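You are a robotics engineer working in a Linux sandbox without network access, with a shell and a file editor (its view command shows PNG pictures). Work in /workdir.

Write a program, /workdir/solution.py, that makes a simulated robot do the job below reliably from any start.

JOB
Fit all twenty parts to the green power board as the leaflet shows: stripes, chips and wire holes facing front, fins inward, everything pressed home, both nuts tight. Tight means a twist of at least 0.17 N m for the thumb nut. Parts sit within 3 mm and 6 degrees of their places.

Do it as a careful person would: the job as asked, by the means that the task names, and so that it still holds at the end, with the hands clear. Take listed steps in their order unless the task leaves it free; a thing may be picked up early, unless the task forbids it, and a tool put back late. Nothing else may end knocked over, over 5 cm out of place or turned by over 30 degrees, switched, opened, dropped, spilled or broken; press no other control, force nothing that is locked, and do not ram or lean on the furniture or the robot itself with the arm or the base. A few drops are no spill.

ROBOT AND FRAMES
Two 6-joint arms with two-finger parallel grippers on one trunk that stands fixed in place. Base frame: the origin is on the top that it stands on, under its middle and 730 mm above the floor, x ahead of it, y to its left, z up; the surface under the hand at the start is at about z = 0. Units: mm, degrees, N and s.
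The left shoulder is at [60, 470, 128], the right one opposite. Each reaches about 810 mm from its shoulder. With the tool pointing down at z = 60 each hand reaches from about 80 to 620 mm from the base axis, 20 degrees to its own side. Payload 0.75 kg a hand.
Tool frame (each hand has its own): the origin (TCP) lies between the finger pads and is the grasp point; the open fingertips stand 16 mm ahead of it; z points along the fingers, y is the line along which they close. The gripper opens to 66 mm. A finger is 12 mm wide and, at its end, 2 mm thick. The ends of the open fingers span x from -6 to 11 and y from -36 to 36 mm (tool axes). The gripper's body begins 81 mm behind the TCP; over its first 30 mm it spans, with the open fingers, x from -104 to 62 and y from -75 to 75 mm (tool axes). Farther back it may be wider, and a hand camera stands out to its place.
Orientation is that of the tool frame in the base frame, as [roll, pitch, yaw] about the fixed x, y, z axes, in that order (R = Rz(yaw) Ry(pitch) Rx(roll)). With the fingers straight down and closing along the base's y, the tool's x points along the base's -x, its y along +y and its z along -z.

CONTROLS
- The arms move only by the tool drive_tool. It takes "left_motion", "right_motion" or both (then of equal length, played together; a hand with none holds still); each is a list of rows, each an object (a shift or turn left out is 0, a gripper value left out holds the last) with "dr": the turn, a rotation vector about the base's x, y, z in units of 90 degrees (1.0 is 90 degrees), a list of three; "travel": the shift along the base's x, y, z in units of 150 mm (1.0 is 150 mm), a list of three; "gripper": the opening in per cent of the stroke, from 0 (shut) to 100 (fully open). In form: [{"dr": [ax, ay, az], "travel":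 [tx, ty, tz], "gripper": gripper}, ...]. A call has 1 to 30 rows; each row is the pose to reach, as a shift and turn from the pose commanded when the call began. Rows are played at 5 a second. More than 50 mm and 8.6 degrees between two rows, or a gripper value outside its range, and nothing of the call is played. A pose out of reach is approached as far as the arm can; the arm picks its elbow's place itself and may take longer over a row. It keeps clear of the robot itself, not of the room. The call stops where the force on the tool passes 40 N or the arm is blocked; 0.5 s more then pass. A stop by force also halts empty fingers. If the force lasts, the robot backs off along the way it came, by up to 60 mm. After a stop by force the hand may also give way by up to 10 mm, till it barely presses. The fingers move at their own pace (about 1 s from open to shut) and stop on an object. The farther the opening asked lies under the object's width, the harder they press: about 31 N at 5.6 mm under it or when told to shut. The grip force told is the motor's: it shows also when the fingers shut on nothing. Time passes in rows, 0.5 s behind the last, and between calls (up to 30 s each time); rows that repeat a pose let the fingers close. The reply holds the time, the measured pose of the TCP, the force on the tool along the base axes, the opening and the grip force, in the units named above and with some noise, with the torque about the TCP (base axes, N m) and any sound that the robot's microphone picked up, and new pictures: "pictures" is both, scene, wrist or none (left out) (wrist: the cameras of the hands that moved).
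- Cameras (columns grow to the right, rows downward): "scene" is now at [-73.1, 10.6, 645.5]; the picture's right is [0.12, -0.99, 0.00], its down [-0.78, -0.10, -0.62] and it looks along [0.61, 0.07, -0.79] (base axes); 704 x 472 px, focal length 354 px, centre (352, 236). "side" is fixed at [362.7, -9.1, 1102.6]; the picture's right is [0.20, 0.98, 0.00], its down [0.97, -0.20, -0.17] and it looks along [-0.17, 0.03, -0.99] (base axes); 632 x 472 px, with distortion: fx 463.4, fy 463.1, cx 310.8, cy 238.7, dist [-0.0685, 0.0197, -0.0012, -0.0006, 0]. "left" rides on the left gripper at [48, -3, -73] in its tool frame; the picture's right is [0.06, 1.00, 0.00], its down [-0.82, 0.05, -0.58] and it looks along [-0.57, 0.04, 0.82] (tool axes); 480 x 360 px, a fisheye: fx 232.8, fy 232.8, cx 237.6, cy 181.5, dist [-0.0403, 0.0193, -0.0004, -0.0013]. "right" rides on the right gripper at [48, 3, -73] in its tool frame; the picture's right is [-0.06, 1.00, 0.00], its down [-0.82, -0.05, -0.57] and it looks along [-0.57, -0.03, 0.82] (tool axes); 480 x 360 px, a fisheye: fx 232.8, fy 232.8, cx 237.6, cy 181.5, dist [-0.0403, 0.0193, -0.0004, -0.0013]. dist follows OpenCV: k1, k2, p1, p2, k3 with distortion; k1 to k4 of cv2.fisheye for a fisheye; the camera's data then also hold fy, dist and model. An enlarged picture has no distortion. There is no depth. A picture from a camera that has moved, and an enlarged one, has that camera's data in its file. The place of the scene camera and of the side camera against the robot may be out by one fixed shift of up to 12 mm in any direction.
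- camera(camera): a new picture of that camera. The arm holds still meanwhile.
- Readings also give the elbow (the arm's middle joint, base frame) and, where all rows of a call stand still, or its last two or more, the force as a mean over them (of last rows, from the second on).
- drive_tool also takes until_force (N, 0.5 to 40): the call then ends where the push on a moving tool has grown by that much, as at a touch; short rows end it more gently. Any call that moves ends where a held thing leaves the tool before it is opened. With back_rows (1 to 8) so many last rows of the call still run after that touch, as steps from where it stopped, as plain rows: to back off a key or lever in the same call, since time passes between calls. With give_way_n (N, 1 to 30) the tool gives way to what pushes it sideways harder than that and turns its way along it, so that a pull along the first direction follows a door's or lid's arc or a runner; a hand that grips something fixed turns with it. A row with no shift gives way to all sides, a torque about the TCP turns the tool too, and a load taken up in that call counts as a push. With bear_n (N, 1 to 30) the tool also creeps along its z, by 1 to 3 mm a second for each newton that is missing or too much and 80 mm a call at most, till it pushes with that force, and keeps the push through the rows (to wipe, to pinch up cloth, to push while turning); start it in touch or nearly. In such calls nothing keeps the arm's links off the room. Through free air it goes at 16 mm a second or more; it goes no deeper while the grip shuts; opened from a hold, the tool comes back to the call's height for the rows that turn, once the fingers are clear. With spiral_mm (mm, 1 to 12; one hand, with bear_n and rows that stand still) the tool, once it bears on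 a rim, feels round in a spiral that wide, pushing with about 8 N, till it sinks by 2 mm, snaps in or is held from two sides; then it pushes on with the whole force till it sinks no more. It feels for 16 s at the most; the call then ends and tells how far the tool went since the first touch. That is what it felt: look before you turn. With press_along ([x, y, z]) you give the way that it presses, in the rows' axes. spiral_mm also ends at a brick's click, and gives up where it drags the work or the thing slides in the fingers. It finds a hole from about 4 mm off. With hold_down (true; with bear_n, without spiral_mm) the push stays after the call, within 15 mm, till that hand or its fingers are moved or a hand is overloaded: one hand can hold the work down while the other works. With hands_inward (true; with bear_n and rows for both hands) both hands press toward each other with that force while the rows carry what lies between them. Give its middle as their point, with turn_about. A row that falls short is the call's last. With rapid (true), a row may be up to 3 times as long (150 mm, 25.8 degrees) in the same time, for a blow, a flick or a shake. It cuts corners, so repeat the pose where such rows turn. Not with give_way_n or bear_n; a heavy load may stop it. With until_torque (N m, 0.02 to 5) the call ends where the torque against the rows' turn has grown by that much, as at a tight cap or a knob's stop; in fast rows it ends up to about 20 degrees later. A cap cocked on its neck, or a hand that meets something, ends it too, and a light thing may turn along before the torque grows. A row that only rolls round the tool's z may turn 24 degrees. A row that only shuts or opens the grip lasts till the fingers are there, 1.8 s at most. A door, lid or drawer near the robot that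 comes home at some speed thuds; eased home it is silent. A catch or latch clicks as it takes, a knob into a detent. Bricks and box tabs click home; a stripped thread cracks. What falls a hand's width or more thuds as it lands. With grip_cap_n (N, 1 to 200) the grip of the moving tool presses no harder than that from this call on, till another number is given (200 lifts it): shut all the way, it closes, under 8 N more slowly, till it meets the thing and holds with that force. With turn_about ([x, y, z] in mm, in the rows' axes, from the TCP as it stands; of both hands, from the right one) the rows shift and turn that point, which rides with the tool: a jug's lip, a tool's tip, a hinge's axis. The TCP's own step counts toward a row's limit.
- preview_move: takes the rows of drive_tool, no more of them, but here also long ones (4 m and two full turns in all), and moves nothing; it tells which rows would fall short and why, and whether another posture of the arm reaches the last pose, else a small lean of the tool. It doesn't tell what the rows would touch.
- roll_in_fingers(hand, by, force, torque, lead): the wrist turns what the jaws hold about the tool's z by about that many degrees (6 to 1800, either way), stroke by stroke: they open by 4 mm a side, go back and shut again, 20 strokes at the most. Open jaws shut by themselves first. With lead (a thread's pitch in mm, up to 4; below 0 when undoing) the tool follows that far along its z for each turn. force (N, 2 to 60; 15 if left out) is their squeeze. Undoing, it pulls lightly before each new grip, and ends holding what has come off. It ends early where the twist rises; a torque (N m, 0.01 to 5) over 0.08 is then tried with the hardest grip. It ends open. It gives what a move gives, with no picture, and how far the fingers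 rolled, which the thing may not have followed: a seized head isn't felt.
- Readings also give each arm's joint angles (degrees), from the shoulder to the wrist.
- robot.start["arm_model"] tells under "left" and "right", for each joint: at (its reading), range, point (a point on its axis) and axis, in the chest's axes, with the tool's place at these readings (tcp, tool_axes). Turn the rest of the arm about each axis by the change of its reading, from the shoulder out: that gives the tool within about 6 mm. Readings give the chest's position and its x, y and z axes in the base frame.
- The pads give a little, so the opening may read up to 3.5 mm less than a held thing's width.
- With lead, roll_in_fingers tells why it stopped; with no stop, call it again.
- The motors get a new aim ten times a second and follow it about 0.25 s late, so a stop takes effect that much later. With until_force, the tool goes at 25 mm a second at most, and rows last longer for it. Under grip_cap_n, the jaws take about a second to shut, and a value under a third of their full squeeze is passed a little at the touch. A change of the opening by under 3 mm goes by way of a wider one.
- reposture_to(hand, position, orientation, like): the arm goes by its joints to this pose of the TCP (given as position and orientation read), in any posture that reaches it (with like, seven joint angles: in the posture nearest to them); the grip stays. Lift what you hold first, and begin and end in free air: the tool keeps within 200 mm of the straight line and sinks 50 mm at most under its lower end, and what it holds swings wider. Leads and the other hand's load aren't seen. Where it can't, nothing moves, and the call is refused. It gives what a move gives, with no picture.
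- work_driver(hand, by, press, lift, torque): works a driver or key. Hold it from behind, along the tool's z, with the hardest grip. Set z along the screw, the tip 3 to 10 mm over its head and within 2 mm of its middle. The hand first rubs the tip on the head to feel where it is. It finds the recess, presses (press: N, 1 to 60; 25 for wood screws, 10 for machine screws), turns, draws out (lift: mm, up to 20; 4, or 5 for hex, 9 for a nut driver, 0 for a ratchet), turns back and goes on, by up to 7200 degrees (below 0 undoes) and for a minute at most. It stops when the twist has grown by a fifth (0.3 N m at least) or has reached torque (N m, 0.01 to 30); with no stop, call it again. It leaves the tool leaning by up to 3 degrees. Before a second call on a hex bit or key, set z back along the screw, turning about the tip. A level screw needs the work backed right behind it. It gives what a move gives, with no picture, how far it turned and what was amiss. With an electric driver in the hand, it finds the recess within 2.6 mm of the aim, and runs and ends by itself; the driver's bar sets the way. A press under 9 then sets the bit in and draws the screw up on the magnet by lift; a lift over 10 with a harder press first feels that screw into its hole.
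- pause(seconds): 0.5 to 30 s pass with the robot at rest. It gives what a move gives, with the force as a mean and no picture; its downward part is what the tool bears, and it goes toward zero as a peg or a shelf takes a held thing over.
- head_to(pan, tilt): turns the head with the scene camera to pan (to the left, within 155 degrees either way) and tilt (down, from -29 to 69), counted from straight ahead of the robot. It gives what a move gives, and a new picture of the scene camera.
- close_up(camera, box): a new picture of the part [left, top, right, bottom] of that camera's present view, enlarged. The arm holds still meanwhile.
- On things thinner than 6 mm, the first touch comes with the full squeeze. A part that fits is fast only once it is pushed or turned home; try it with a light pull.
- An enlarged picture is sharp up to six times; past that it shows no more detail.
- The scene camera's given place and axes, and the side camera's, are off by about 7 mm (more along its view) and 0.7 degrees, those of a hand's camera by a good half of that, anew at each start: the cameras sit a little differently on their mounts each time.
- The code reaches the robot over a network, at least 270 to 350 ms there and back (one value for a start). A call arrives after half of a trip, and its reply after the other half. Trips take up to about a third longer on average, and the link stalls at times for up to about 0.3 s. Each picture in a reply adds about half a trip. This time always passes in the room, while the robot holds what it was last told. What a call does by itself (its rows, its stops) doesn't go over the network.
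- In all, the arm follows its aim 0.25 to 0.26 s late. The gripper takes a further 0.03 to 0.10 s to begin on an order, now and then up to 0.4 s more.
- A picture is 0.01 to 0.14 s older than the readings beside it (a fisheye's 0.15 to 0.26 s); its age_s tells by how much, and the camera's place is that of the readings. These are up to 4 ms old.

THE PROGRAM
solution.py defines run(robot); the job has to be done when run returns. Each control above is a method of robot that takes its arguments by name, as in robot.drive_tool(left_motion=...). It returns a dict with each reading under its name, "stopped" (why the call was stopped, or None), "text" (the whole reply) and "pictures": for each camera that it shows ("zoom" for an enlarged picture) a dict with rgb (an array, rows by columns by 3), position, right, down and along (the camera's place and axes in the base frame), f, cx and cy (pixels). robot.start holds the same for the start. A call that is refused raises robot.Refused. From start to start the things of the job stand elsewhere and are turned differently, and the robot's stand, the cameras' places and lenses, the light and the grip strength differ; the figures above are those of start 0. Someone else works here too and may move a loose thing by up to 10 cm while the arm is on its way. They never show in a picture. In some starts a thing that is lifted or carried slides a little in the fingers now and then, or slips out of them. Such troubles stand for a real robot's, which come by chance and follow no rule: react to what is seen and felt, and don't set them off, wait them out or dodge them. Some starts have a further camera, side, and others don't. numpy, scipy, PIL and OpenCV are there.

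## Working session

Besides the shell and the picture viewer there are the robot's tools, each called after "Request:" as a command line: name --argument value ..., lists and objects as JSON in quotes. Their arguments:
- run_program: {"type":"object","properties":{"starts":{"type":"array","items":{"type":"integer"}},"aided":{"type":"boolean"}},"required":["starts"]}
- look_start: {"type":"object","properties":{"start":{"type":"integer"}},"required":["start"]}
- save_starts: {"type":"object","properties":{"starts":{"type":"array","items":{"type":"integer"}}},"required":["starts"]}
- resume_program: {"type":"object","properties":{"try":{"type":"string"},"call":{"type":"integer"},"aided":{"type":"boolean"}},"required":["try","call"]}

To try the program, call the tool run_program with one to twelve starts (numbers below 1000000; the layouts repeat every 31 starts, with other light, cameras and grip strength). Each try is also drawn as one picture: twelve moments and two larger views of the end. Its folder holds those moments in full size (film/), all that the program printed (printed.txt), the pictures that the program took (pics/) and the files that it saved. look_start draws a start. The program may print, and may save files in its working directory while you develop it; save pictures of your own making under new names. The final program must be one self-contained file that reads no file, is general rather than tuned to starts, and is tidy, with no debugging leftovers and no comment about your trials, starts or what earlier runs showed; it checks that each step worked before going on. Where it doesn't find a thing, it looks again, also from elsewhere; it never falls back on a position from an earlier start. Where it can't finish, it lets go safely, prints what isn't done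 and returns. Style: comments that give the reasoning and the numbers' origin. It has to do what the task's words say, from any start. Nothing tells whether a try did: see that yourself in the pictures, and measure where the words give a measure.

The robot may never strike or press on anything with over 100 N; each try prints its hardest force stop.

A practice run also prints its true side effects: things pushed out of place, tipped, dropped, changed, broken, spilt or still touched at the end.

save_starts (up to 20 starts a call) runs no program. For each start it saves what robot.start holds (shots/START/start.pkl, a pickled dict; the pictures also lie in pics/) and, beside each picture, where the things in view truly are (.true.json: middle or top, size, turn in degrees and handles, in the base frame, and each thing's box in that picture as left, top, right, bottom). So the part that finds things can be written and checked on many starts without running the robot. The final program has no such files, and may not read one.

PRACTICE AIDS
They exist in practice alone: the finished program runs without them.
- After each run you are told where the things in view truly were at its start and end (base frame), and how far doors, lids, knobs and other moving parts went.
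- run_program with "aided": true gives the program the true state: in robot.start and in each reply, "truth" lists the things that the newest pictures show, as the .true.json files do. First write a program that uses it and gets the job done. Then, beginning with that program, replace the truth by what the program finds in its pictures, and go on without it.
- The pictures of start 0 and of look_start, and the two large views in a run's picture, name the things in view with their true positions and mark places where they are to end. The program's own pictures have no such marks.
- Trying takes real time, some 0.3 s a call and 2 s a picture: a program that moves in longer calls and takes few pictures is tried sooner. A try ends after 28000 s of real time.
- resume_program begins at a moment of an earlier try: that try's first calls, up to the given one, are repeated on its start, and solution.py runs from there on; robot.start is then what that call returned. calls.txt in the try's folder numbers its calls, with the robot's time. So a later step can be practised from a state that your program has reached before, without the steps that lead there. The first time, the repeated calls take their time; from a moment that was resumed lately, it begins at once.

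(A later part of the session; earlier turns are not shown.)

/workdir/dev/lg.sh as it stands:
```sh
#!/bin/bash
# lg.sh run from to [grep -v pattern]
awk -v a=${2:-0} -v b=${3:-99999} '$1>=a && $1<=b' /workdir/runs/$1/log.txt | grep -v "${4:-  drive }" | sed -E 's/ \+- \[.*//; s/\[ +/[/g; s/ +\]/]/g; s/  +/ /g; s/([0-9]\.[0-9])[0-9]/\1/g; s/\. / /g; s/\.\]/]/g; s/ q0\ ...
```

Request:
run_program --starts '[31,32,33,34,35,36,37,38,39,40,41,42]'

```text
start 31: the program ran to its end; ended at 478 s after 297 calls; force stops 0; side effects: none; picture: runs/039_start31/film.png
truly, at the start (base frame, mm): transistor heat sink middle [322.0, 416.0, 32.0], turned -77.0 degrees; transistor heat sink middle [351.0, 288.0, 32.0], turned -77.0 degrees; cooling fan middle [419.0, 298.0, 39.0], turned 13.0 degrees; clamp bar middle [393.0, 416.0, 19.0], turned -77.0 degrees; film capacitor middle [257.0, 431.0, 24.0], turned -77.0 degrees; film capacitor middle [272.0, 364.0, 24.0], turned -77.0 degrees; large transformer middle [357.0, -269.0, 33.0], turned -105.0 degrees; small transformer middle [250.0, -365.0, 24.0], turned -105.0 degrees; ring choke middle [333.0, -354.0, 31.0], turned -15.0 degrees; relay middle [187.0, -344.0, 22.0], turned -105.0 degrees; thumb nut middle [286.0, 301.0, 22.0], turned -77.0 degrees; thumb nut middle [299.0, 242.0, 22.0], turned -77.0 degrees; striped capacitor middle [197.0, 419.0, 34.0], turned -77.0 degrees; striped capacitor middle [211.0, 357.0, 34.0], turned 13.0 degrees; striped capacitor middle [224.0, 294.0, 34.0], turned 103.0 degrees; striped capacitor middle [238.0, 232.0, 34.0], turned -77.0 degrees
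truly, at the end (base frame, mm): transistor heat sink middle [437.0, 79.0, 40.0], turned -90.0 degrees; transistor heat sink middle [351.0, 288.0, 32.0], turned -77.0 degrees; cooling fan middle [419.0, 298.0, 39.0], turned 13.0 degrees; clamp bar middle [393.0, 416.0, 19.0], turned -77.0 degrees; film capacitor middle [257.0, 431.0, 24.0], turned -77.0 degrees; film capacitor middle [272.0, 364.0, 24.0], turned -77.0 degrees; large transformer middle [357.0, -269.0, 33.0], turned -105.0 degrees; small transformer middle [250.0, -365.0, 24.0], turned -105.0 degrees; ring choke middle [333.0, -354.0, 31.0], turned -15.0 degrees; relay middle [388.0, -89.0, 30.0], turned -90.0 degrees; thumb nut middle [286.0, 301.0, 22.0], turned -77.0 degrees; thumb nut middle [299.0, 242.0, 22.0], turned -77.0 degrees; striped capacitor middle [197.0, 419.0, 34.0], turned -77.0 degrees; striped capacitor middle [211.0, 357.0, 34.0], turned 13.0 degrees; striped capacitor middle [224.0, 294.0, 34.0], turned 103.0 degrees; striped capacitor middle [238.0, 232.0, 34.0], turned -77.0 degrees
TROUBLE 138 relay it would not go in
DONE 190 relay
DONE 295 rear heat sink

start 32: the program ran to its end; ended at 277 s after 166 calls; force stops 0; side effects: none; picture: runs/039_start32/film.png
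truly, at the start (base frame, mm): transistor heat sink middle [331.0, 484.0, 32.0], turned -89.0 degrees; transistor heat sink middle [333.0, 353.0, 32.0], turned -89.0 degrees; cooling fan middle [402.0, 349.0, 39.0], turned 1.0 degrees; clamp bar middle [401.0, 470.0, 19.0], turned -89.0 degrees; film capacitor middle [270.0, 513.0, 24.0], turned -89.0 degrees; film capacitor middle [271.0, 444.0, 24.0], turned -89.0 degrees; large transformer middle [451.0, -199.0, 33.0], turned -79.0 degrees; small transformer middle [397.0, -332.0, 24.0], turned -79.0 degrees; ring choke middle [467.0, -285.0, 31.0], turned 11.0 degrees; relay middle [332.0, -341.0, 22.0], turned -79.0 degrees; thumb nut middle [272.0, 379.0, 22.0], turned -89.0 degrees; thumb nut middle [273.0, 319.0, 22.0], turned -89.0 degrees; striped capacitor middle [209.0, 513.0, 34.0], turned -89.0 degrees; striped capacitor middle [210.0, 449.0, 34.0], turned 1.0 degrees; striped capacitor middle [211.0, 385.0, 34.0], turned 91.0 degrees; striped capacitor middle [212.0, 322.0, 34.0], turned -89.0 degrees
truly, at the end (base frame, mm): transistor heat sink middle [331.0, 484.0, 32.0], turned -89.0 degrees; transistor heat sink middle [333.0, 353.0, 32.0], turned -89.0 degrees; cooling fan middle [402.0, 349.0, 39.0], turned 1.0 degrees; clamp bar middle [401.0, 470.0, 19.0], turned -89.0 degrees; film capacitor middle [270.0, 513.0, 24.0], turned -89.0 degrees; film capacitor middle [271.0, 444.0, 24.0], turned -89.0 degrees; large transformer middle [422.0, 34.0, 41.0], turned 90.0 degrees; small transformer middle [396.0, -332.0, 24.0], turned -79.0 degrees; ring choke middle [434.0, -39.0, 39.0], turned -90.0 degrees; relay middle [331.0, -342.0, 22.0], turned -79.0 degrees; thumb nut middle [272.0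, 379.0, 22.0], turned -89.0 degrees; thumb nut middle [273.0, 319.0, 22.0], turned -89.0 degrees; striped capacitor middle [209.0, 513.0, 34.0], turned -89.0 degrees; striped capacitor middle [210.0, 449.0, 34.0], turned 1.0 degrees; striped capacitor middle [211.0, 385.0, 34.0], turned 91.0 degrees; striped capacitor middle [212.0, 322.0, 34.0], turned -89.0 degrees
DONE 84 large transformer
DONE 164 ring choke

start 33: the program ran to its end; ended at 394 s after 219 calls; force stops 0; side effects: none; picture: runs/039_start33/film.png
truly, at the start (base frame, mm): transistor heat sink middle [342.0, 416.0, 32.0], turned -95.0 degrees; transistor heat sink middle [330.0, 286.0, 32.0], turned -95.0 degrees; cooling fan middle [399.0, 274.0, 39.0], turned -5.0 degrees; clamp bar middle [409.0, 395.0, 19.0], turned -95.0 degrees; film capacitor middle [284.0, 451.0, 24.0], turned -95.0 degrees; film capacitor middle [278.0, 382.0, 24.0], turned -95.0 degrees; large transformer middle [332.0, -285.0, 33.0], turned -100.0 degrees; small transformer middle [233.0, -390.0, 24.0], turned -100.0 degrees; ring choke middle [316.0, -372.0, 31.0], turned -10.0 degrees; relay middle [169.0, -375.0, 22.0], turned -100.0 degrees; thumb nut middle [272.0, 318.0, 22.0], turned -95.0 degrees; thumb nut middle [267.0, 258.0, 22.0], turned -95.0 degrees; striped capacitor middle [223.0, 457.0, 34.0], turned -95.0 degrees; striped capacitor middle [218.0, 393.0, 34.0], turned -5.0 degrees; striped capacitor middle [212.0, 330.0, 34.0], turned 85.0 degrees; striped capacitor middle [206.0, 267.0, 34.0], turned -95.0 degrees
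truly, at the end (base frame, mm): transistor heat sink middle [342.0, 416.0, 32.0], turned -95.0 degrees; transistor heat sink middle [334.0, 80.0, 40.0], turned 90.0 degrees; cooling fan middle [399.0, 274.0, 39.0], turned -5.0 degrees; clamp bar middle [409.0, 395.0, 19.0], turned -95.0 degrees; film capacitor middle [284.0, 451.0, 24.0], turned -95.0 degrees; film capacitor middle [278.0, 382.0, 24.0], turned -95.0 degrees; large transformer middle [372.0, -16.0, 41.0], turned -90.0 degrees; small transformer middle [233.0, -390.0, 24.0], turned -100.0 degrees; ring choke middle [316.0, -372.0, 31.0], turned -10.0 degrees; relay middle [169.0, -375.0, 22.0], turned -100.0 degrees; thumb nut middle [272.0, 318.0, 22.0], turned -95.0 degrees; thumb nut middle [267.0, 258.0, 22.0], turned -95.0 degrees; striped capacitor middle [223.0, 457.0, 34.0], turned -95.0 degrees; striped capacitor middle [218.0, 393.0, 34.0], turned -5.0 degrees; striped capacitor middle [212.0, 330.0, 34.0], turned 85.0 degrees; striped capacitor middle [206.0, 267.0, 34.0], turned -95.0 degrees
DONE 81 large transformer
TROUBLE 139 front heat sink the fingers did not get it
DONE 217 front heat sink

start 34: the program ran to its end; ended at 269 s after 167 calls; force stops 0; side effects: none; picture: runs/039_start34/film.png
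truly, at the start (base frame, mm): transistor heat sink middle [362.0, 493.0, 32.0], turned -90.0 degrees; transistor heat sink middle [361.0, 362.0, 32.0], turned -90.0 degrees; cooling fan middle [430.0, 356.0, 39.0], turned 0.0 degrees; clamp bar middle [431.0, 477.0, 19.0], turned -90.0 degrees; film capacitor middle [301.0, 522.0, 24.0], turned -90.0 degrees; film capacitor middle [301.0, 453.0, 24.0], turned -90.0 degrees; large transformer middle [459.0, -242.0, 33.0], turned -101.0 degrees; small transformer middle [359.0, -345.0, 24.0], turned -101.0 degrees; ring choke middle [442.0, -328.0, 31.0], turned -11.0 degrees; relay middle [295.0, -328.0, 22.0], turned -101.0 degrees; thumb nut middle [301.0, 388.0, 22.0], turned -90.0 degrees; thumb nut middle [300.0, 328.0, 22.0], turned -90.0 degrees; striped capacitor middle [240.0, 523.0, 34.0], turned -90.0 degrees; striped capacitor middle [240.0, 460.0, 34.0], turned 0.0 degrees; striped capacitor middle [239.0, 396.0, 34.0], turned 90.0 degrees; striped capacitor middle [239.0, 332.0, 34.0], turned -90.0 degrees
truly, at the end (base frame, mm): transistor heat sink middle [362.0, 493.0, 32.0], turned -90.0 degrees; transistor heat sink middle [361.0, 362.0, 32.0], turned -90.0 degrees; cooling fan middle [430.0, 356.0, 39.0], turned 0.0 degrees; clamp bar middle [431.0, 477.0, 19.0], turned -90.0 degrees; film capacitor middle [301.0, 522.0, 24.0], turned -90.0 degrees; film capacitor middle [301.0, 453.0, 24.0], turned -90.0 degrees; large transformer middle [422.0, 33.0, 41.0], turned -90.0 degrees; small transformer middle [359.0, -345.0, 24.0], turned -101.0 degrees; ring choke middle [434.0, -39.0, 39.0], turned 90.0 degrees; relay middle [295.0, -329.0, 22.0], turned -101.0 degrees; thumb nut middle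 [301.0, 388.0, 22.0], turned -90.0 degrees; thumb nut middle [300.0, 328.0, 22.0], turned -90.0 degrees; striped capacitor middle [240.0, 523.0, 34.0], turned -90.0 degrees; striped capacitor middle [240.0, 460.0, 34.0], turned 0.0 degrees; striped capacitor middle [239.0, 396.0, 34.0], turned 90.0 degrees; striped capacitor middle [239.0, 332.0, 34.0], turned -90.0 degrees
DONE 106 ring choke
DONE 165 large transformer

start 35: the program ran to its end; ended at 633 s after 344 calls; force stops 5, the hardest at 43 N; side effects: none; picture: runs/039_start35/film.png
truly, at the start (base frame, mm): transistor heat sink middle [332.0, 424.0, 32.0], turned -94.0 degrees; transistor heat sink middle [322.0, 294.0, 32.0], turned -94.0 degrees; cooling fan middle [391.0, 283.0, 39.0], turned -4.0 degrees; clamp bar middle [400.0, 403.0, 19.0], turned -94.0 degrees; film capacitor middle [274.0, 458.0, 24.0], turned -94.0 degrees; film capacitor middle [269.0, 389.0, 24.0], turned -94.0 degrees; large transformer middle [392.0, -245.0, 33.0], turned -87.0 degrees; small transformer middle [320.0, -369.0, 24.0], turned -87.0 degrees; ring choke middle [396.0, -333.0, 31.0], turned 3.0 degrees; relay middle [254.0, -369.0, 22.0], turned -87.0 degrees; thumb nut middle [264.0, 325.0, 22.0], turned -94.0 degrees; thumb nut middle [259.0, 265.0, 22.0], turned -94.0 degrees; striped capacitor middle [213.0, 464.0, 34.0], turned -94.0 degrees; striped capacitor middle [208.0, 400.0, 34.0], turned -4.0 degrees; striped capacitor middle [203.0, 337.0, 34.0], turned 86.0 degrees; striped capacitor middle [198.0, 273.0, 34.0], turned -94.0 degrees
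truly, at the end (base frame, mm): transistor heat sink middle [328.0, 220.0, 22.0], turned 175.0 degrees; transistor heat sink middle [322.0, 295.0, 32.0], turned -95.0 degrees; cooling fan middle [391.0, 283.0, 39.0], turned -4.0 degrees; clamp bar middle [400.0, 403.0, 19.0], turned -94.0 degrees; film capacitor middle [274.0, 458.0, 24.0], turned -94.0 degrees; film capacitor middle [269.0, 389.0, 24.0], turned -94.0 degrees; large transformer middle [386.0, -248.0, 33.0], turned -87.0 degrees; small transformer middle [314.0, -373.0, 24.0], turned -87.0 degrees; ring choke middle [390.0, -336.0, 31.0], turned 3.0 degrees; relay middle [248.0, -373.0, 22.0], turned -87.0 degrees; thumb nut middle [264.0, 325.0, 22.0], turned -94.0 degrees; thumb nut middle [259.0, 265.0, 22.0], turned -94.0 degrees; striped capacitor middle [213.0, 464.0, 34.0], turned -94.0 degrees; striped capacitor middle [208.0, 400.0, 34.0], turned -4.0 degrees; striped capacitor middle [203.0, 337.0, 34.0], turned 86.0 degrees; striped capacitor middle [198.0, 273.0, 34.0], turned -94.0 degrees
TROUBLE 69 red card it slipped out of the fingers
TROUBLE 97 red card the fingers did not get it
DONE 167 red card
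TROUBLE 207 rear heat sink the hand met something
TROUBLE 231 rear heat sink the hand met something
TROUBLE 259 rear heat sink the hand met something
TROUBLE 289 rear heat sink the fingers did not get down to it
TROUBLE 317 rear heat sink the hand met something
TROUBLE 341 rear heat sink the hand met something

start 36: the program ran to its end; ended at 321 s after 204 calls; force stops 0; side effects: none; picture: runs/039_start36/film.png
truly, at the start (base frame, mm): transistor heat sink middle [346.0, 451.0, 32.0], turned -96.0 degrees; transistor heat sink middle [333.0, 320.0, 32.0], turned -96.0 degrees; cooling fan middle [401.0, 308.0, 39.0], turned -6.0 degrees; clamp bar middle [413.0, 428.0, 19.0], turned -96.0 degrees; film capacitor middle [289.0, 485.0, 24.0], turned -96.0 degrees; film capacitor middle [282.0, 417.0, 24.0], turned -96.0 degrees; large transformer middle [470.0, -242.0, 33.0], turned -94.0 degrees; small transformer middle [383.0, -356.0, 24.0], turned -94.0 degrees; ring choke middle [463.0, -330.0, 31.0], turned -4.0 degrees; relay middle [317.0, -348.0, 22.0], turned -94.0 degrees; thumb nut middle [275.0, 353.0, 22.0], turned -96.0 degrees; thumb nut middle [269.0, 293.0, 22.0], turned -96.0 degrees; striped capacitor middle [228.0, 492.0, 34.0], turned -96.0 degrees; striped capacitor middle [221.0, 429.0, 34.0], turned -6.0 degrees; striped capacitor middle [215.0, 366.0, 34.0], turned 84.0 degrees; striped capacitor middle [209.0, 302.0, 34.0], turned -96.0 degrees
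truly, at the end (base frame, mm): transistor heat sink middle [346.0, 451.0, 32.0], turned -96.0 degrees; transistor heat sink middle [333.0, 320.0, 32.0], turned -96.0 degrees; cooling fan middle [401.0, 308.0, 39.0], turned -6.0 degrees; clamp bar middle [413.0, 428.0, 19.0], turned -96.0 degrees; film capacitor middle [289.0, 485.0, 24.0], turned -96.0 degrees; film capacitor middle [338.0, 112.0, 32.0], turned -89.0 degrees; large transformer middle [470.0, -242.0, 33.0], turned -94.0 degrees; small transformer middle [383.0, -356.0, 24.0], turned -94.0 degrees; ring choke middle [463.0, -330.0, 31.0], turned -4.0 degrees; relay middle [317.0, -348.0, 22.0], turned -94.0 degrees; thumb nut middle [490.0, 37.0, 8.0], turned 149.0 degrees; thumb nut middle [269.0, 293.0, 22.0], turned -96.0 degrees; striped capacitor middle [228.0, 492.0, 34.0], turned -96.0 degrees; striped capacitor middle [221.0, 429.0, 34.0], turned -6.0 degrees; striped capacitor middle [215.0, 366.0, 34.0], turned 84.0 degrees; striped capacitor middle [209.0, 302.0, 34.0], turned -96.0 degrees
DONE 72 left thumb nut
TROUBLE 129 right film capacitor it does not sit right
DONE 200 right film capacitor

start 37: the program ran to its end; ended at 475 s after 239 calls; force stops 0; side effects: none; picture: runs/039_start37/film.png
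truly, at the start (base frame, mm): transistor heat sink middle [327.0, 418.0, 32.0], turned -89.0 degrees; transistor heat sink middle [329.0, 288.0, 32.0], turned -89.0 degrees; cooling fan middle [398.0, 283.0, 39.0], turned 1.0 degrees; clamp bar middle [396.0, 404.0, 19.0], turned -89.0 degrees; film capacitor middle [266.0, 447.0, 24.0], turned -89.0 degrees; film capacitor middle [267.0, 378.0, 24.0], turned -89.0 degrees; large transformer middle [405.0, -308.0, 33.0], turned -108.0 degrees; small transformer middle [294.0, -398.0, 24.0], turned -108.0 degrees; ring choke middle [378.0, -391.0, 31.0], turned -18.0 degrees; relay middle [232.0, -375.0, 22.0], turned -108.0 degrees; thumb nut middle [268.0, 313.0, 22.0], turned -89.0 degrees; thumb nut middle [269.0, 253.0, 22.0], turned -89.0 degrees; striped capacitor middle [204.0, 447.0, 34.0], turned -89.0 degrees; striped capacitor middle [205.0, 383.0, 34.0], turned 1.0 degrees; striped capacitor middle [206.0, 319.0, 34.0], turned 91.0 degrees; striped capacitor middle [207.0, 256.0, 34.0], turned -89.0 degrees
truly, at the end (base frame, mm): transistor heat sink middle [327.0, 419.0, 32.0], turned -89.0 degrees; transistor heat sink middle [329.0, 288.0, 32.0], turned -89.0 degrees; cooling fan middle [398.0, 283.0, 39.0], turned 1.0 degrees; clamp bar middle [396.0, 404.0, 19.0], turned -89.0 degrees; film capacitor middle [266.0, 447.0, 24.0], turned -89.0 degrees; film capacitor middle [267.0, 378.0, 24.0], turned -89.0 degrees; large transformer middle [405.0, -308.0, 33.0], turned -108.0 degrees; small transformer middle [294.0, -398.0, 24.0], turned -108.0 degrees; ring choke middle [378.0, -391.0, 31.0], turned -18.0 degrees; relay middle [232.0, -375.0, 22.0], turned -108.0 degrees; thumb nut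 middle [268.0, 313.0, 22.0], turned -89.0 degrees; thumb nut middle [269.0, 253.0, 22.0], turned -89.0 degrees; striped capacitor middle [204.0, 447.0, 34.0], turned -89.0 degrees; striped capacitor middle [240.0, 93.0, 42.0], turned -90.0 degrees; striped capacitor middle [206.0, 319.0, 34.0], turned 91.0 degrees; striped capacitor middle [207.0, 256.0, 34.0], turned -89.0 degrees
TROUBLE 83 fuse it is not seen in the fingers
DONE 134 fuse
TROUBLE 173 striped capacitor 3 it lies another way round
TROUBLE 180 striped capacitor 3 it lies another way round
DONE 235 striped capacitor 3

start 38: the program ran to its end; ended at 417 s after 246 calls; force stops 0; side effects: none; picture: runs/039_start38/film.png
truly, at the start (base frame, mm): transistor heat sink middle [333.0, 425.0, 32.0], turned -92.0 degrees; transistor heat sink middle [328.0, 294.0, 32.0], turned -92.0 degrees; cooling fan middle [397.0, 286.0, 39.0], turned -2.0 degrees; clamp bar middle [401.0, 407.0, 19.0], turned -92.0 degrees; film capacitor middle [273.0, 456.0, 24.0], turned -92.0 degrees; film capacitor middle [271.0, 387.0, 24.0], turned -92.0 degrees; large transformer middle [374.0, -266.0, 33.0], turned -94.0 degrees; small transformer middle [289.0, -381.0, 24.0], turned -94.0 degrees; ring choke middle [369.0, -353.0, 31.0], turned -4.0 degrees; relay middle [223.0, -373.0, 22.0], turned -94.0 degrees; thumb nut middle [268.0, 323.0, 22.0], turned -92.0 degrees; thumb nut middle [266.0, 263.0, 22.0], turned -92.0 degrees; striped capacitor middle [212.0, 459.0, 34.0], turned -92.0 degrees; striped capacitor middle [210.0, 396.0, 34.0], turned -2.0 degrees; striped capacitor middle [207.0, 332.0, 34.0], turned 88.0 degrees; striped capacitor middle [205.0, 269.0, 34.0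], turned -92.0 degrees
truly, at the end (base frame, mm): transistor heat sink middle [333.0, 425.0, 32.0], turned -92.0 degrees; transistor heat sink middle [334.0, 80.0, 40.0], turned 90.0 degrees; cooling fan middle [397.0, 286.0, 39.0], turned -2.0 degrees; clamp bar middle [401.0, 407.0, 19.0], turned -92.0 degrees; film capacitor middle [273.0, 456.0, 24.0], turned -92.0 degrees; film capacitor middle [271.0, 387.0, 24.0], turned -92.0 degrees; large transformer middle [374.0, -266.0, 33.0], turned -93.0 degrees; small transformer middle [289.0, -382.0, 24.0], turned -93.0 degrees; ring choke middle [369.0, -354.0, 31.0], turned -3.0 degrees; relay middle [223.0, -374.0, 22.0], turned -93.0 degrees; thumb nut middle [268.0, 323.0, 22.0], turned -92.0 degrees; thumb nut middle [266.0, 263.0, 22.0], turned -92.0 degrees; striped capacitor middle [212.0, 459.0, 34.0], turned -92.0 degrees; striped capacitor middle [210.0, 396.0, 34.0], turned -2.0 degrees; striped capacitor middle [207.0, 332.0, 34.0], turned 88.0 degrees; striped capacitor middle [205.0, 269.0, 34.0], turned -92.0 degrees
DONE 107 blue card
TROUBLE 146 front heat sink it has to be gripped anew
TROUBLE 176 front heat sink it is not where it was
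DONE 244 front heat sink

start 39: the program ran to its end; ended at 261 s after 163 calls; force stops 0; side effects: none; picture: runs/039_start39/film.png
truly, at the start (base frame, mm): transistor heat sink middle [353.0, 419.0, 32.0], turned -83.0 degrees; transistor heat sink middle [368.0, 288.0, 32.0], turned -83.0 degrees; cooling fan middle [437.0, 291.0, 39.0], turned 7.0 degrees; clamp bar middle [423.0, 411.0, 19.0], turned -83.0 degrees; film capacitor middle [289.0, 440.0, 24.0], turned -83.0 degrees; film capacitor middle [297.0, 372.0, 24.0], turned -83.0 degrees; large transformer middle [412.0, -281.0, 33.0], turned -75.0 degrees; small transformer middle [367.0, -417.0, 24.0], turned -75.0 degrees; ring choke middle [434.0, -366.0, 31.0], turned 15.0 degrees; relay middle [302.0, -430.0, 22.0], turned -75.0 degrees; thumb nut middle [305.0, 308.0, 22.0], turned -83.0 degrees; thumb nut middle [312.0, 248.0, 22.0], turned -83.0 degrees; striped capacitor middle [228.0, 434.0, 34.0], turned -83.0 degrees; striped capacitor middle [236.0, 371.0, 34.0], turned 7.0 degrees; striped capacitor middle [243.0, 308.0, 34.0], turned 97.0 degrees; striped capacitor middle [251.0, 244.0, 34.0], turned -83.0 degrees
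truly, at the end (base frame, mm): transistor heat sink middle [353.0, 419.0, 32.0], turned -83.0 degrees; transistor heat sink middle [368.0, 288.0, 32.0], turned -83.0 degrees; cooling fan middle [411.0, 145.0, 47.0], turned -90.0 degrees; clamp bar middle [423.0, 411.0, 19.0], turned -83.0 degrees; film capacitor middle [289.0, 440.0, 24.0], turned -83.0 degrees; film capacitor middle [297.0, 372.0, 24.0], turned -83.0 degrees; large transformer middle [412.0, -281.0, 33.0], turned -75.0 degrees; small transformer middle [348.0, 4.0, 32.0], turned -90.0 degrees; ring choke middle [434.0, -366.0, 31.0], turned 15.0 degrees; relay middle [302.0, -430.0, 22.0], turned -75.0 degrees; thumb nut middle [305.0, 308.0, 22.0], turned -83.0 degrees; thumb nut middle [312.0, 248.0, 22.0], turned -83.0 degrees; striped capacitor middle [228.0, 434.0, 34.0], turned -83.0 degrees; striped capacitor middle [236.0, 371.0, 34.0], turned 7.0 degrees; striped capacitor middle [243.0, 308.0, 34.0], turned 97.0 degrees; striped capacitor middle [251.0, 244.0, 34.0], turned -83.0 degrees
DONE 104 small transformer
DONE 161 fan

start 40: the program ran to its end; ended at 1089 s after 605 calls; force stops 0; side effects: none; picture: runs/039_start40/film.png
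truly, at the start (base frame, mm): transistor heat sink middle [317.0, 404.0, 32.0], turned -84.0 degrees; transistor heat sink middle [331.0, 274.0, 32.0], turned -84.0 degrees; cooling fan middle [401.0, 276.0, 39.0], turned 6.0 degrees; clamp bar middle [388.0, 396.0, 19.0], turned -84.0 degrees; film capacitor middle [254.0, 426.0, 24.0], turned -84.0 degrees; film capacitor middle [261.0, 357.0, 24.0], turned -84.0 degrees; large transformer middle [367.0, -322.0, 33.0], turned -127.0 degrees; small transformer middle [233.0, -372.0, 24.0], turned -127.0 degrees; ring choke middle [315.0, -393.0, 31.0], turned -37.0 degrees; relay middle [182.0, -330.0, 22.0], turned -127.0 degrees; thumb nut middle [268.0, 293.0, 22.0], turned -84.0 degrees; thumb nut middle [275.0, 234.0, 22.0], turned -84.0 degrees; striped capacitor middle [193.0, 420.0, 34.0], turned -84.0 degrees; striped capacitor middle [200.0, 357.0, 34.0], turned 6.0 degrees; striped capacitor middle [207.0, 294.0, 34.0], turned 96.0 degrees; striped capacitor middle [214.0, 230.0, 34.0], turned -84.0 degrees
truly, at the end (base frame, mm): transistor heat sink middle [367.0, 215.0, 46.0], turned -59.0 degrees; transistor heat sink middle [331.0, 274.0, 32.0], turned -84.0 degrees; cooling fan middle [401.0, 276.0, 39.0], turned 6.0 degrees; clamp bar middle [388.0, 396.0, 19.0], turned -84.0 degrees; film capacitor middle [254.0, 426.0, 24.0], turned -84.0 degrees; film capacitor middle [261.0, 357.0, 24.0], turned -84.0 degrees; large transformer middle [422.0, -16.0, 41.0], turned 90.0 degrees; small transformer middle [232.0, -372.0, 24.0], turned -127.0 degrees; ring choke middle [314.0, -393.0, 31.0], turned -37.0 degrees; relay middle [182.0, -330.0, 22.0], turned -127.0 degrees; thumb nut middle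 [268.0, 293.0, 22.0], turned -84.0 degrees; thumb nut middle [275.0, 234.0, 22.0], turned -84.0 degrees; striped capacitor middle [193.0, 420.0, 34.0], turned -84.0 degrees; striped capacitor middle [200.0, 357.0, 34.0], turned 6.0 degrees; striped capacitor middle [207.0, 294.0, 34.0], turned 96.0 degrees; striped capacitor middle [214.0, 230.0, 34.0], turned -84.0 degrees
TROUBLE 71 large transformer the robot refused: it found no way there; nothing moved
DONE 141 large transformer
TROUBLE 226 rear heat sink it is nowhere to be seen
TROUBLE 302 rear heat sink it is nowhere to be seen
TROUBLE 378 rear heat sink it is nowhere to be seen
TROUBLE 448 rear heat sink it is nowhere to be seen
TROUBLE 526 rear heat sink it is nowhere to be seen
TROUBLE 602 rear heat sink it is nowhere to be seen

start 41: the program ran to its end; ended at 418 s after 238 calls; force stops 0; side effects: none; picture: runs/039_start41/film.png
truly, at the start (base frame, mm): transistor heat sink middle [407.0, 474.0, 32.0], turned -94.0 degrees; transistor heat sink middle [397.0, 343.0, 32.0], turned -94.0 degrees; cooling fan middle [466.0, 333.0, 39.0], turned -4.0 degrees; clamp bar middle [475.0, 454.0, 19.0], turned -94.0 degrees; film capacitor middle [348.0, 507.0, 24.0], turned -94.0 degrees; film capacitor middle [343.0, 438.0, 24.0], turned -94.0 degrees; large transformer middle [319.0, -227.0, 33.0], turned -99.0 degrees; small transformer middle [223.0, -334.0, 24.0], turned -99.0 degrees; ring choke middle [305.0, -314.0, 31.0], turned -9.0 degrees; relay middle [159.0, -321.0, 22.0], turned -99.0 degrees; thumb nut middle [339.0, 374.0, 22.0], turned -94.0 degrees; thumb nut middle [335.0, 314.0, 22.0], turned -94.0 degrees; striped capacitor middle [287.0, 512.0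, 34.0], turned -94.0 degrees; striped capacitor middle [283.0, 449.0, 34.0], turned -4.0 degrees; striped capacitor middle [278.0, 385.0, 34.0], turned 86.0 degrees; striped capacitor middle [274.0, 322.0, 34.0], turned -94.0 degrees
truly, at the end (base frame, mm): transistor heat sink middle [407.0, 474.0, 32.0], turned -94.0 degrees; transistor heat sink middle [398.0, 343.0, 32.0], turned -94.0 degrees; cooling fan middle [466.0, 333.0, 39.0], turned -4.0 degrees; clamp bar middle [179.0, 177.0, 5.0], turned -90.0 degrees; film capacitor middle [348.0, 507.0, 24.0], turned -94.0 degrees; film capacitor middle [343.0, 438.0, 24.0], turned -94.0 degrees; large transformer middle [319.0, -227.0, 33.0], turned -99.0 degrees; small transformer middle [223.0, -334.0, 24.0], turned -99.0 degrees; ring choke middle [434.0, -39.0, 39.0], turned 90.0 degrees; relay middle [159.0, -321.0, 22.0], turned -99.0 degrees; thumb nut middle [339.0, 374.0, 22.0], turned -94.0 degrees; thumb nut middle [335.0, 314.0, 22.0], turned -94.0 degrees; striped capacitor middle [287.0, 513.0, 34.0], turned -94.0 degrees; striped capacitor middle [283.0, 449.0, 34.0], turned -4.0 degrees; striped capacitor middle [278.0, 386.0, 34.0], turned 86.0 degrees; striped capacitor middle [274.0, 322.0, 34.0], turned -94.0 degrees
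DONE 111 ring choke
TROUBLE 152 clamp bar the fingers did not get it
TROUBLE 167 clamp bar no grip reaches it
DONE 232 clamp bar

start 42: the program ran to its end; ended at 951 s after 573 calls; force stops 0; side effects: none; picture: runs/039_start42/film.png
truly, at the start (base frame, mm): transistor heat sink middle [323.0, 436.0, 32.0], turned -90.0 degrees; transistor heat sink middle [323.0, 305.0, 32.0], turned -90.0 degrees; cooling fan middle [392.0, 300.0, 39.0], turned 0.0 degrees; clamp bar middle [392.0, 421.0, 19.0], turned -90.0 degrees; film capacitor middle [262.0, 465.0, 24.0], turned -90.0 degrees; film capacitor middle [262.0, 396.0, 24.0], turned -90.0 degrees; large transformer middle [336.0, -319.0, 33.0], turned -115.0 degrees; small transformer middle [215.0, -396.0, 24.0], turned -115.0 degrees; ring choke middle [300.0, -399.0, 31.0], turned -25.0 degrees; relay middle [157.0, -365.0, 22.0], turned -115.0 degrees; thumb nut middle [262.0, 332.0, 22.0], turned -90.0 degrees; thumb nut middle [262.0, 272.0, 22.0], turned -90.0 degrees; striped capacitor middle [201.0, 466.0, 34.0], turned -90.0 degrees; striped capacitor middle [201.0, 402.0, 34.0], turned 0.0 degrees; striped capacitor middle [201.0, 339.0, 34.0], turned 90.0 degrees; striped capacitor middle [201.0, 275.0, 34.0], turned -90.0 degrees
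truly, at the end (base frame, mm): transistor heat sink middle [387.0, 80.0, 40.0], turned -90.0 degrees; transistor heat sink middle [323.0, 305.0, 32.0], turned -90.0 degrees; cooling fan middle [392.0, 300.0, 39.0], turned 0.0 degrees; clamp bar middle [395.0, 421.0, 19.0], turned -90.0 degrees; film capacitor middle [262.0, 465.0, 24.0], turned -90.0 degrees; film capacitor middle [262.0, 396.0, 24.0], turned -90.0 degrees; large transformer middle [336.0, -319.0, 33.0], turned -115.0 degrees; small transformer middle [215.0, -396.0, 24.0], turned -115.0 degrees; ring choke middle [300.0, -399.0, 31.0], turned -25.0 degrees; relay middle [157.0, -365.0, 22.0], turned -115.0 degrees; thumb nut middle [262.0, 332.0, 22.0], turned -90.0 degrees; thumb nut middle [262.0, 272.0, 22.0], turned -90.0 degrees; striped capacitor middle [201.0, 466.0, 34.0], turned -90.0 degrees; striped capacitor middle [201.0, 402.0, 34.0], turned 0.0 degrees; striped capacitor middle [201.0, 339.0, 34.0], turned 90.0 degrees; striped capacitor middle [201.0, 275.0, 34.0], turned -90.0 degrees
TROUBLE 94 rear heat sink the other hand does not see it
DONE 170 rear heat sink
TROUBLE 214 terminal block it slipped out of the fingers
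TROUBLE 288 terminal block it is nowhere to be seen
TROUBLE 357 terminal block it is nowhere to be seen
TROUBLE 429 terminal block it is nowhere to be seen
TROUBLE 500 terminal block it is nowhere to be seen
TROUBLE 572 terminal block it is nowhere to be seen
```

```bash
cd /workdir; cat tmp/plan2_new.txt | cut -c1-330 | head -8; W=200 dev/lg.sh 039_start35 168 262 'tested|likeliest|doubles' | cut -c1-220 | head -70
```

```text
32 64s r0(0,0,z8)|r3(90,15,z11)|l0(0,0,z9)|l0(0,0,z9)|r0(0,0,z5)|r0(90,0,z-4)|r1(90,8,z10)|r2(90,22,z21)|l1(90,0,z24)|l0(-90,0,z24)|l0(90,0,z24)|l10(-90,0,z2)|l0(-45,0,z6)|l0(-45,0,z6)|l0(-90,0,z12)|l0(-90,0,z12)|l0(-90,0,z12)|l0(-90,0,z12)|r0(90,0,z20)|r0(90,0,z20) 
   old r0.0 r3.2 l0.0 l0.0 r0.0 r0.4 r0.8 r2.2 l0.6 l0.2 l0.3 l9.3 l0.0 l0.0 l0.0 l1.5 l0.0 l3.0 r0.4 r0.0
31 71s r0(0,0,z8)|r0(0,0,z11)|l0(0,0,z9)|l0(0,0,z9)|r0(0,0,z5)|r0(90,0,z-4)|r0(90,0,z10)|r1(90,8,z21)|l1(90,0,z24)|l0(-90,0,z24)|l1(90,0,z24)|l10(-90,0,z2)|l1(-45,0,z6)|l0(-45,0,z6)|l0(-90,0,z12)|l1(-90,0,z12)|l0(-90,0,z12)|l0(-90,0,z12)|r1(90,0,z20)|r0(90,0,z20) 
   old r0.0 r0.0 l0.0 l0.0 r0.0 r0.4 r0.0 r1.2 l0.8 l0.0 l0.8 l9.2 l0.6 l0.0 l0.0 l1.2 l0.0 l12.0 r1.2 r0.0
34 205s r0(0,0,z8)|r2(0,22,z11)|l0(0,0,z9)|l0(0,0,z9)|r0(0,0,z5)|r0(90,0,z-4)|r1(90,8,z10)|r2(90,22,z21)|l1(90,0,z24)|l0(-90,0,z24)|l0(90,0,z24)|l10(-90,0,z2)|l0(-45,0,z6)|l0(-45,0,z6)|l0(-90,0,z12)|l0(-90,0,z12)|l0(-90,0,z12)|l0(-90,0,z12)|r1(90,0,z20)|r0(90,0,z20) 
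   old r0.0 r2.2 l0.0 l0.0 r0.0 r0.4 r0.8 r2.2 l0.7 l0.1 l0.3 l9.3 l0.0 l0.0 l0.0 l1.1 l0.0 l0.4 r0.9 r0.0
33 213s r0(0,0,z8)|r0(0,0,z11)|l0(0,0,z9)|l0(0,0,z9)|r0(0,0,z5)|r0(90,0,z-4)|r0(90,0,z10)|r0(90,0,z21)|l1(90,0,z24)|l0(-90,0,z24)|l1(90,0,z24)|l10(-90,0,z2)|l0(-45,0,z6)|l0(-45,0,z6)|l0(-90,0,z12)|l1(-90,0,z12)|l0(-90,0,z12)|l0(-90,0,z12)|r1(90,0,z20)|r0(90,0,z20) 
   old r2.2 r0.0 l0.0 l0.0 r0.0 r0.4 r0.0 r0.0 l1.0 l0.0 l0.6 l9.2 l0.0 l0.0 l0.0 l0.8 l0.0 l0.0 r0.9 r0.0
168 260s GRIP rear heat sink [('left', 0.0, 24, [0, 0, 24, 0, 0, -90])]
169 263s drive l 2 [263.2, -72.1, 118.9] F [-2.5, 7.6, -2.8] o 9.6 0.0 
169 263s moved [-2.5 -1.2 -9.2 -0.3 0.6 0.1] sag [0.0 1.4 1.0 -0.0 -0.4 -0.0] 
170 267s drive l 17 [338.5, 428.2, 131.6] F [4.8, -0.7, 0.2] o 37.7 0.0 
170 267s moved [-0.8 -2.1 -0.2 0.0 0.0 0.1] sag [0.1 0.6 0.5 -0.0 -0.1 0.0] far
171 268s drive l 3 [341.8, 426.5, 100.8] F [0.9, 0.7, 3.1] o 37.7 0.0 
171 268s moved [-0.2 0.9 1.9 -0.0 -0.1 0.0] sag [0.0 0.6 0.3 -0 0.1 -0.0] 
172 268s fit bearings q.9 654 [-8.4 -0.5 -1.3 0.6 -0.1 -0.6] [-8.4 -0.5 -1.3 0.6 -0.1 -0.6]
172 268s fit part q.8 206 [-0.0 -0.1 -0.3 -0.0 0.0 0.0] 
173 271s drive l 6 [334.2, 425.4, 65.5] F [0.7, -0.4, 2.9] o 37.7 0.0 
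173 271s moved [-1.6 1.1 0.9 -0.0 0.2 0.4] sag [-0.0 0.7 0.1 -0.1 0.2 0.1] 
174 271s fit bearings q.9 662 [-0.5 0.1 -0.2 0.1 0.0 -0.0] [-0.5 0.1 -0.2 0.1 0.0 -0.0]
174 271s fit part q.9 206 [-0.0 -0.1 0.0 -0.0 -0.0 -0.0] 
175 273s drive l 3 [332.8, 422.7, 55.5] F [0.5, -0.1, 3.8] o 37.7 0.0 
175 273s moved [0.7 0.6 0.3 -0 -0.2 0.1] sag [-0.0 0.7 0.0 0.0 0.3 0.1] 
176 275s drive l 1 [332.3, 422.2, 54.5] F [1.6, 1.2, 6.8] o 23.3 33.2 
176 275s shut [-1.3 0.1 0.6 0.0 -0.2 0.0] width 24 23.3
177 277s drive l 6 [329.9, 423.2, 76.8] F [-0.1, -0.1, -6.9] o 23.3 32.5 
177 277s moved [0.2 -2.3 -2.8 -0.2 -0.1 -0.4] sag [-0.0 0.7 0.0 0.0 0.3 0.1] 
178 277s fit stayed q.9 490 [-0.2 -0.3 -0.5 0.0 0.0 -0.0] 
179 280s drive l 6 [330.0, 425.8, 156.8] F [1.0, -0.6, -5.6] o 23.3 32.3 
179 280s moved [-0.2 -0.7 -3.0 -0.2 0.0 -0.2] sag [-0.0 0.8 0.3 0.0 0.1 0.0] 
180 282s drive l 10 [370.6, 180.1, 153.2] F [-4.9, 6.9, -4.3] o 23.3 33.3 
180 282s moved [-0.8 -1.9 -2.3 -0.7 0.1 0.2] sag [0.1 0.6 0.5 -0.0 -0.1 0.1] far
181 284s drive l 5 [386.9, 107.0, 150.9] F [-6.7, 8.5, -3.1] o 65.9 0.0 heard=thud
181 284s moved [1.5 1.6 -4.1 -0.4 0.5 -0.1] sag [0.1 0.6 0.5 -0.0 -0.1 0.1] far
181 284s DROPPED rear heat sink
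182 289s drive l 18 [359.4, 500.1, 276.0] F [0.7, 0.3, -3.5] o 40.0 0.1 
182 289s moved [3.8 1.2 -6.8 -0.0 1.3 0.0] sag [0.1 0.6 0.5 -0.0 -0.0 0.1] far
184 289s fit search q.8 575 [0.0 0.1 -0.5 0.0 0.0 -0.0] 
186 289s fit search q.9 527 [-0.0 0.0 0.0 -0.0 0.0 0.0] 
191 289s SPOTS [[342.0, 225.0, 0.0]]
192 289s fit guess q.9 427 [-0 -0 -0 -0.0 0 -0] [np.float64(0.812351543942993)]
193 304s drive l 12 [335.8, 220.1, 127.7] F [-4.4, 5.1, 0.1] o 65.9 0.0 
193 304s moved [0.6 -0.1 -0.8 -0.0 0.1 0.0] sag [0.1 0.6 0.5 -0.0 -0.0 0.0] far
194 304s fit bearings q.8 420 [0.5 1.7 0.7 0.1 -0.3 -0.3] [0.5 1.7 0.7 0.1 -0.3 -0.3]
195 304s doubles [0.9 0.8 0.1 0.1] [0, 1]
195 304s likeliest [68.9 199.4] [0 -6.2] 0 0.0 0.0
195 304s fit found q.9 310 [-0.0 0.0 0 0.0 -0.0 -0.0] [0.9 1460.9 1 332.7 227.3 22.1 0.8 -0.0 0.4]
195 304s FOUND rear heat sink stray [331.7 213.0 11.2 -49.6 -45.4 -83.4]
195 304s GRIP rear heat sink [('left', 19.1, 41.6, [0, 0, 21, -81, 47, -47]), ('right', 1.8, 41.6, [2, -21, 21, 81, -47, -47]), ('left', 4.4, 24, [0, 0, 24, -6, -6, -90])]
196 322s drive l 12 [356.7, 502.1, 283.4] F [-5.8, -1.7, -4.2] o 40.0 0.1 
196 322s moved [1.3 3.0 0.3 0.1 -0.1 -0.1] sag [0.1 0.6 0.5 -0.0 -0.0 0.1] far
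197 328s drive l 25 [341.9, 241.0, 149.5] F [-6.6, 6.0, -2.1] o 55.9 0.0 
198 331s drive l 7 [339.2, 195.2, 124.4] F [-7.1, 8.5, -1.4] o 55.9 0.0 
198 331s moved [-1.6 -1.2 -1.1 -0.0 0.0 0.1] sag [0.1 0.7 0.6 -0.0 -0.1 0.0] far
199 332s drive l 4 [338.5, 192.2, 70.8] F [1.4, -0.5, 2.6] o 55.9 0.0 
199 332s moved [1.2 1.2 0.6 0.1 -0.2 -0.0] sag [0.1 0.7 0.4 0.0 -0.0 0.1] 
200 332s fit bearings q.7 567 [-2.7 1.3 1.1 -0.3 0.2 -0.3] [-2.7 1.3 1.1 -0.3 0.2 -0.3]
201 332s fit part q.8 530 [-0.2 0.4 -0.8 1.4 -1.1 -0.3] 
201 332s doubles [0.8 0.7 0.1 0.1] [0]
201 332s likeliest [0] [0] 0 0.0 0.0
202 336s drive l 5 [338.0, 203.6, 51.8] F [6.5, -14.1, 11.0] o 55.9 0.1 
202 336s moved [5.9 2.1 10.2 2.0 1.0 -1.7] sag [0.4 0.4 0.3 0.3 -0.2 -0.1] 
203 338s drive l 3 [337.3, 204.4, 52.3] F [-3.4, -7.9, 16.1] o 55.9 0.0 
203 338s moved [6.6 1.3 9.8 1.7 0.8 -1.9] sag [0.5 0.1 0.1 0.4 -0.3 -0.4] 
204 339s drive l 3 [336.8, 204.8, 52.7] F [0.9, -10.7, 20.2] o 55.9 0.1 
204 339s moved [7.1 0.7 9.7 1.4 0.5 -1.8] sag [0.5 -0.1 -0.0 0.4 -0.1 -0.5] 
205 339s fit bearings q.7 513 [-0.4 0.5 0.1 -0.0 -0.0 -0.1] [-0.4 0.5 0.1 -0.0 -0.0 -0.1]
206 339s fit part q.8 444 [0.0 -0.0 -0.3 -0.0 0.0 0.0] 
207 342s drive l 4 [338.1, 204.6, 49.7] F [1.6, -0.2, 1.6] o 55.9 0.0 stopped in row 4 (left hand): the force on the tool passed its limit at 40 N (the readings are from after the stop); the commanded
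207 342s TROUBLE rear heat sink the hand met something
208 344s repos l 0 {'hand': 'left', 'position': [340.603564907594, 208.7450906532722, 49.2225107580589], 'orientation': [-146.324349261387, 24.17965113499883, 2.63212605333577], 'like': [46.7244940277
209 346s drive l 6 [337.7, 208.0, 117.2] F [-0.8, 0.2, -4.4] o 55.9 0.1 stops so far=1, the hardest at 40 N
209 346s moved [-7.3 2.7 -12.4 -1.5 -1.4 0.8] sag [0.3 0.1 0.2 0.3 -0.4 -0.3] 
210 351s drive l 25 [353.2, 454.1, 257.6] F [2.0, -1.3, -2.6] o 40.0 0.0 stops so far=1, the hardest at 40 N
211 354s drive l 7 [356.3, 498.5, 283.0] F [1.7, -0.2, -2.5] o 40.0 0.0 stops so far=1, the hardest at 40 N
211 354s moved [1.4 -0.4 0.3 -0.0 -0.0 -0.1] sag [0.1 0.6 0.5 -0.0 -0.0 0.1] far
213 354s fit search q.8 578 [0.0 0.0 -0.6 0.0 0.0 -0] 
215 354s fit search q.9 527 [0.0 -0.0 0.0 -0.0 -0.0 -0] 
```

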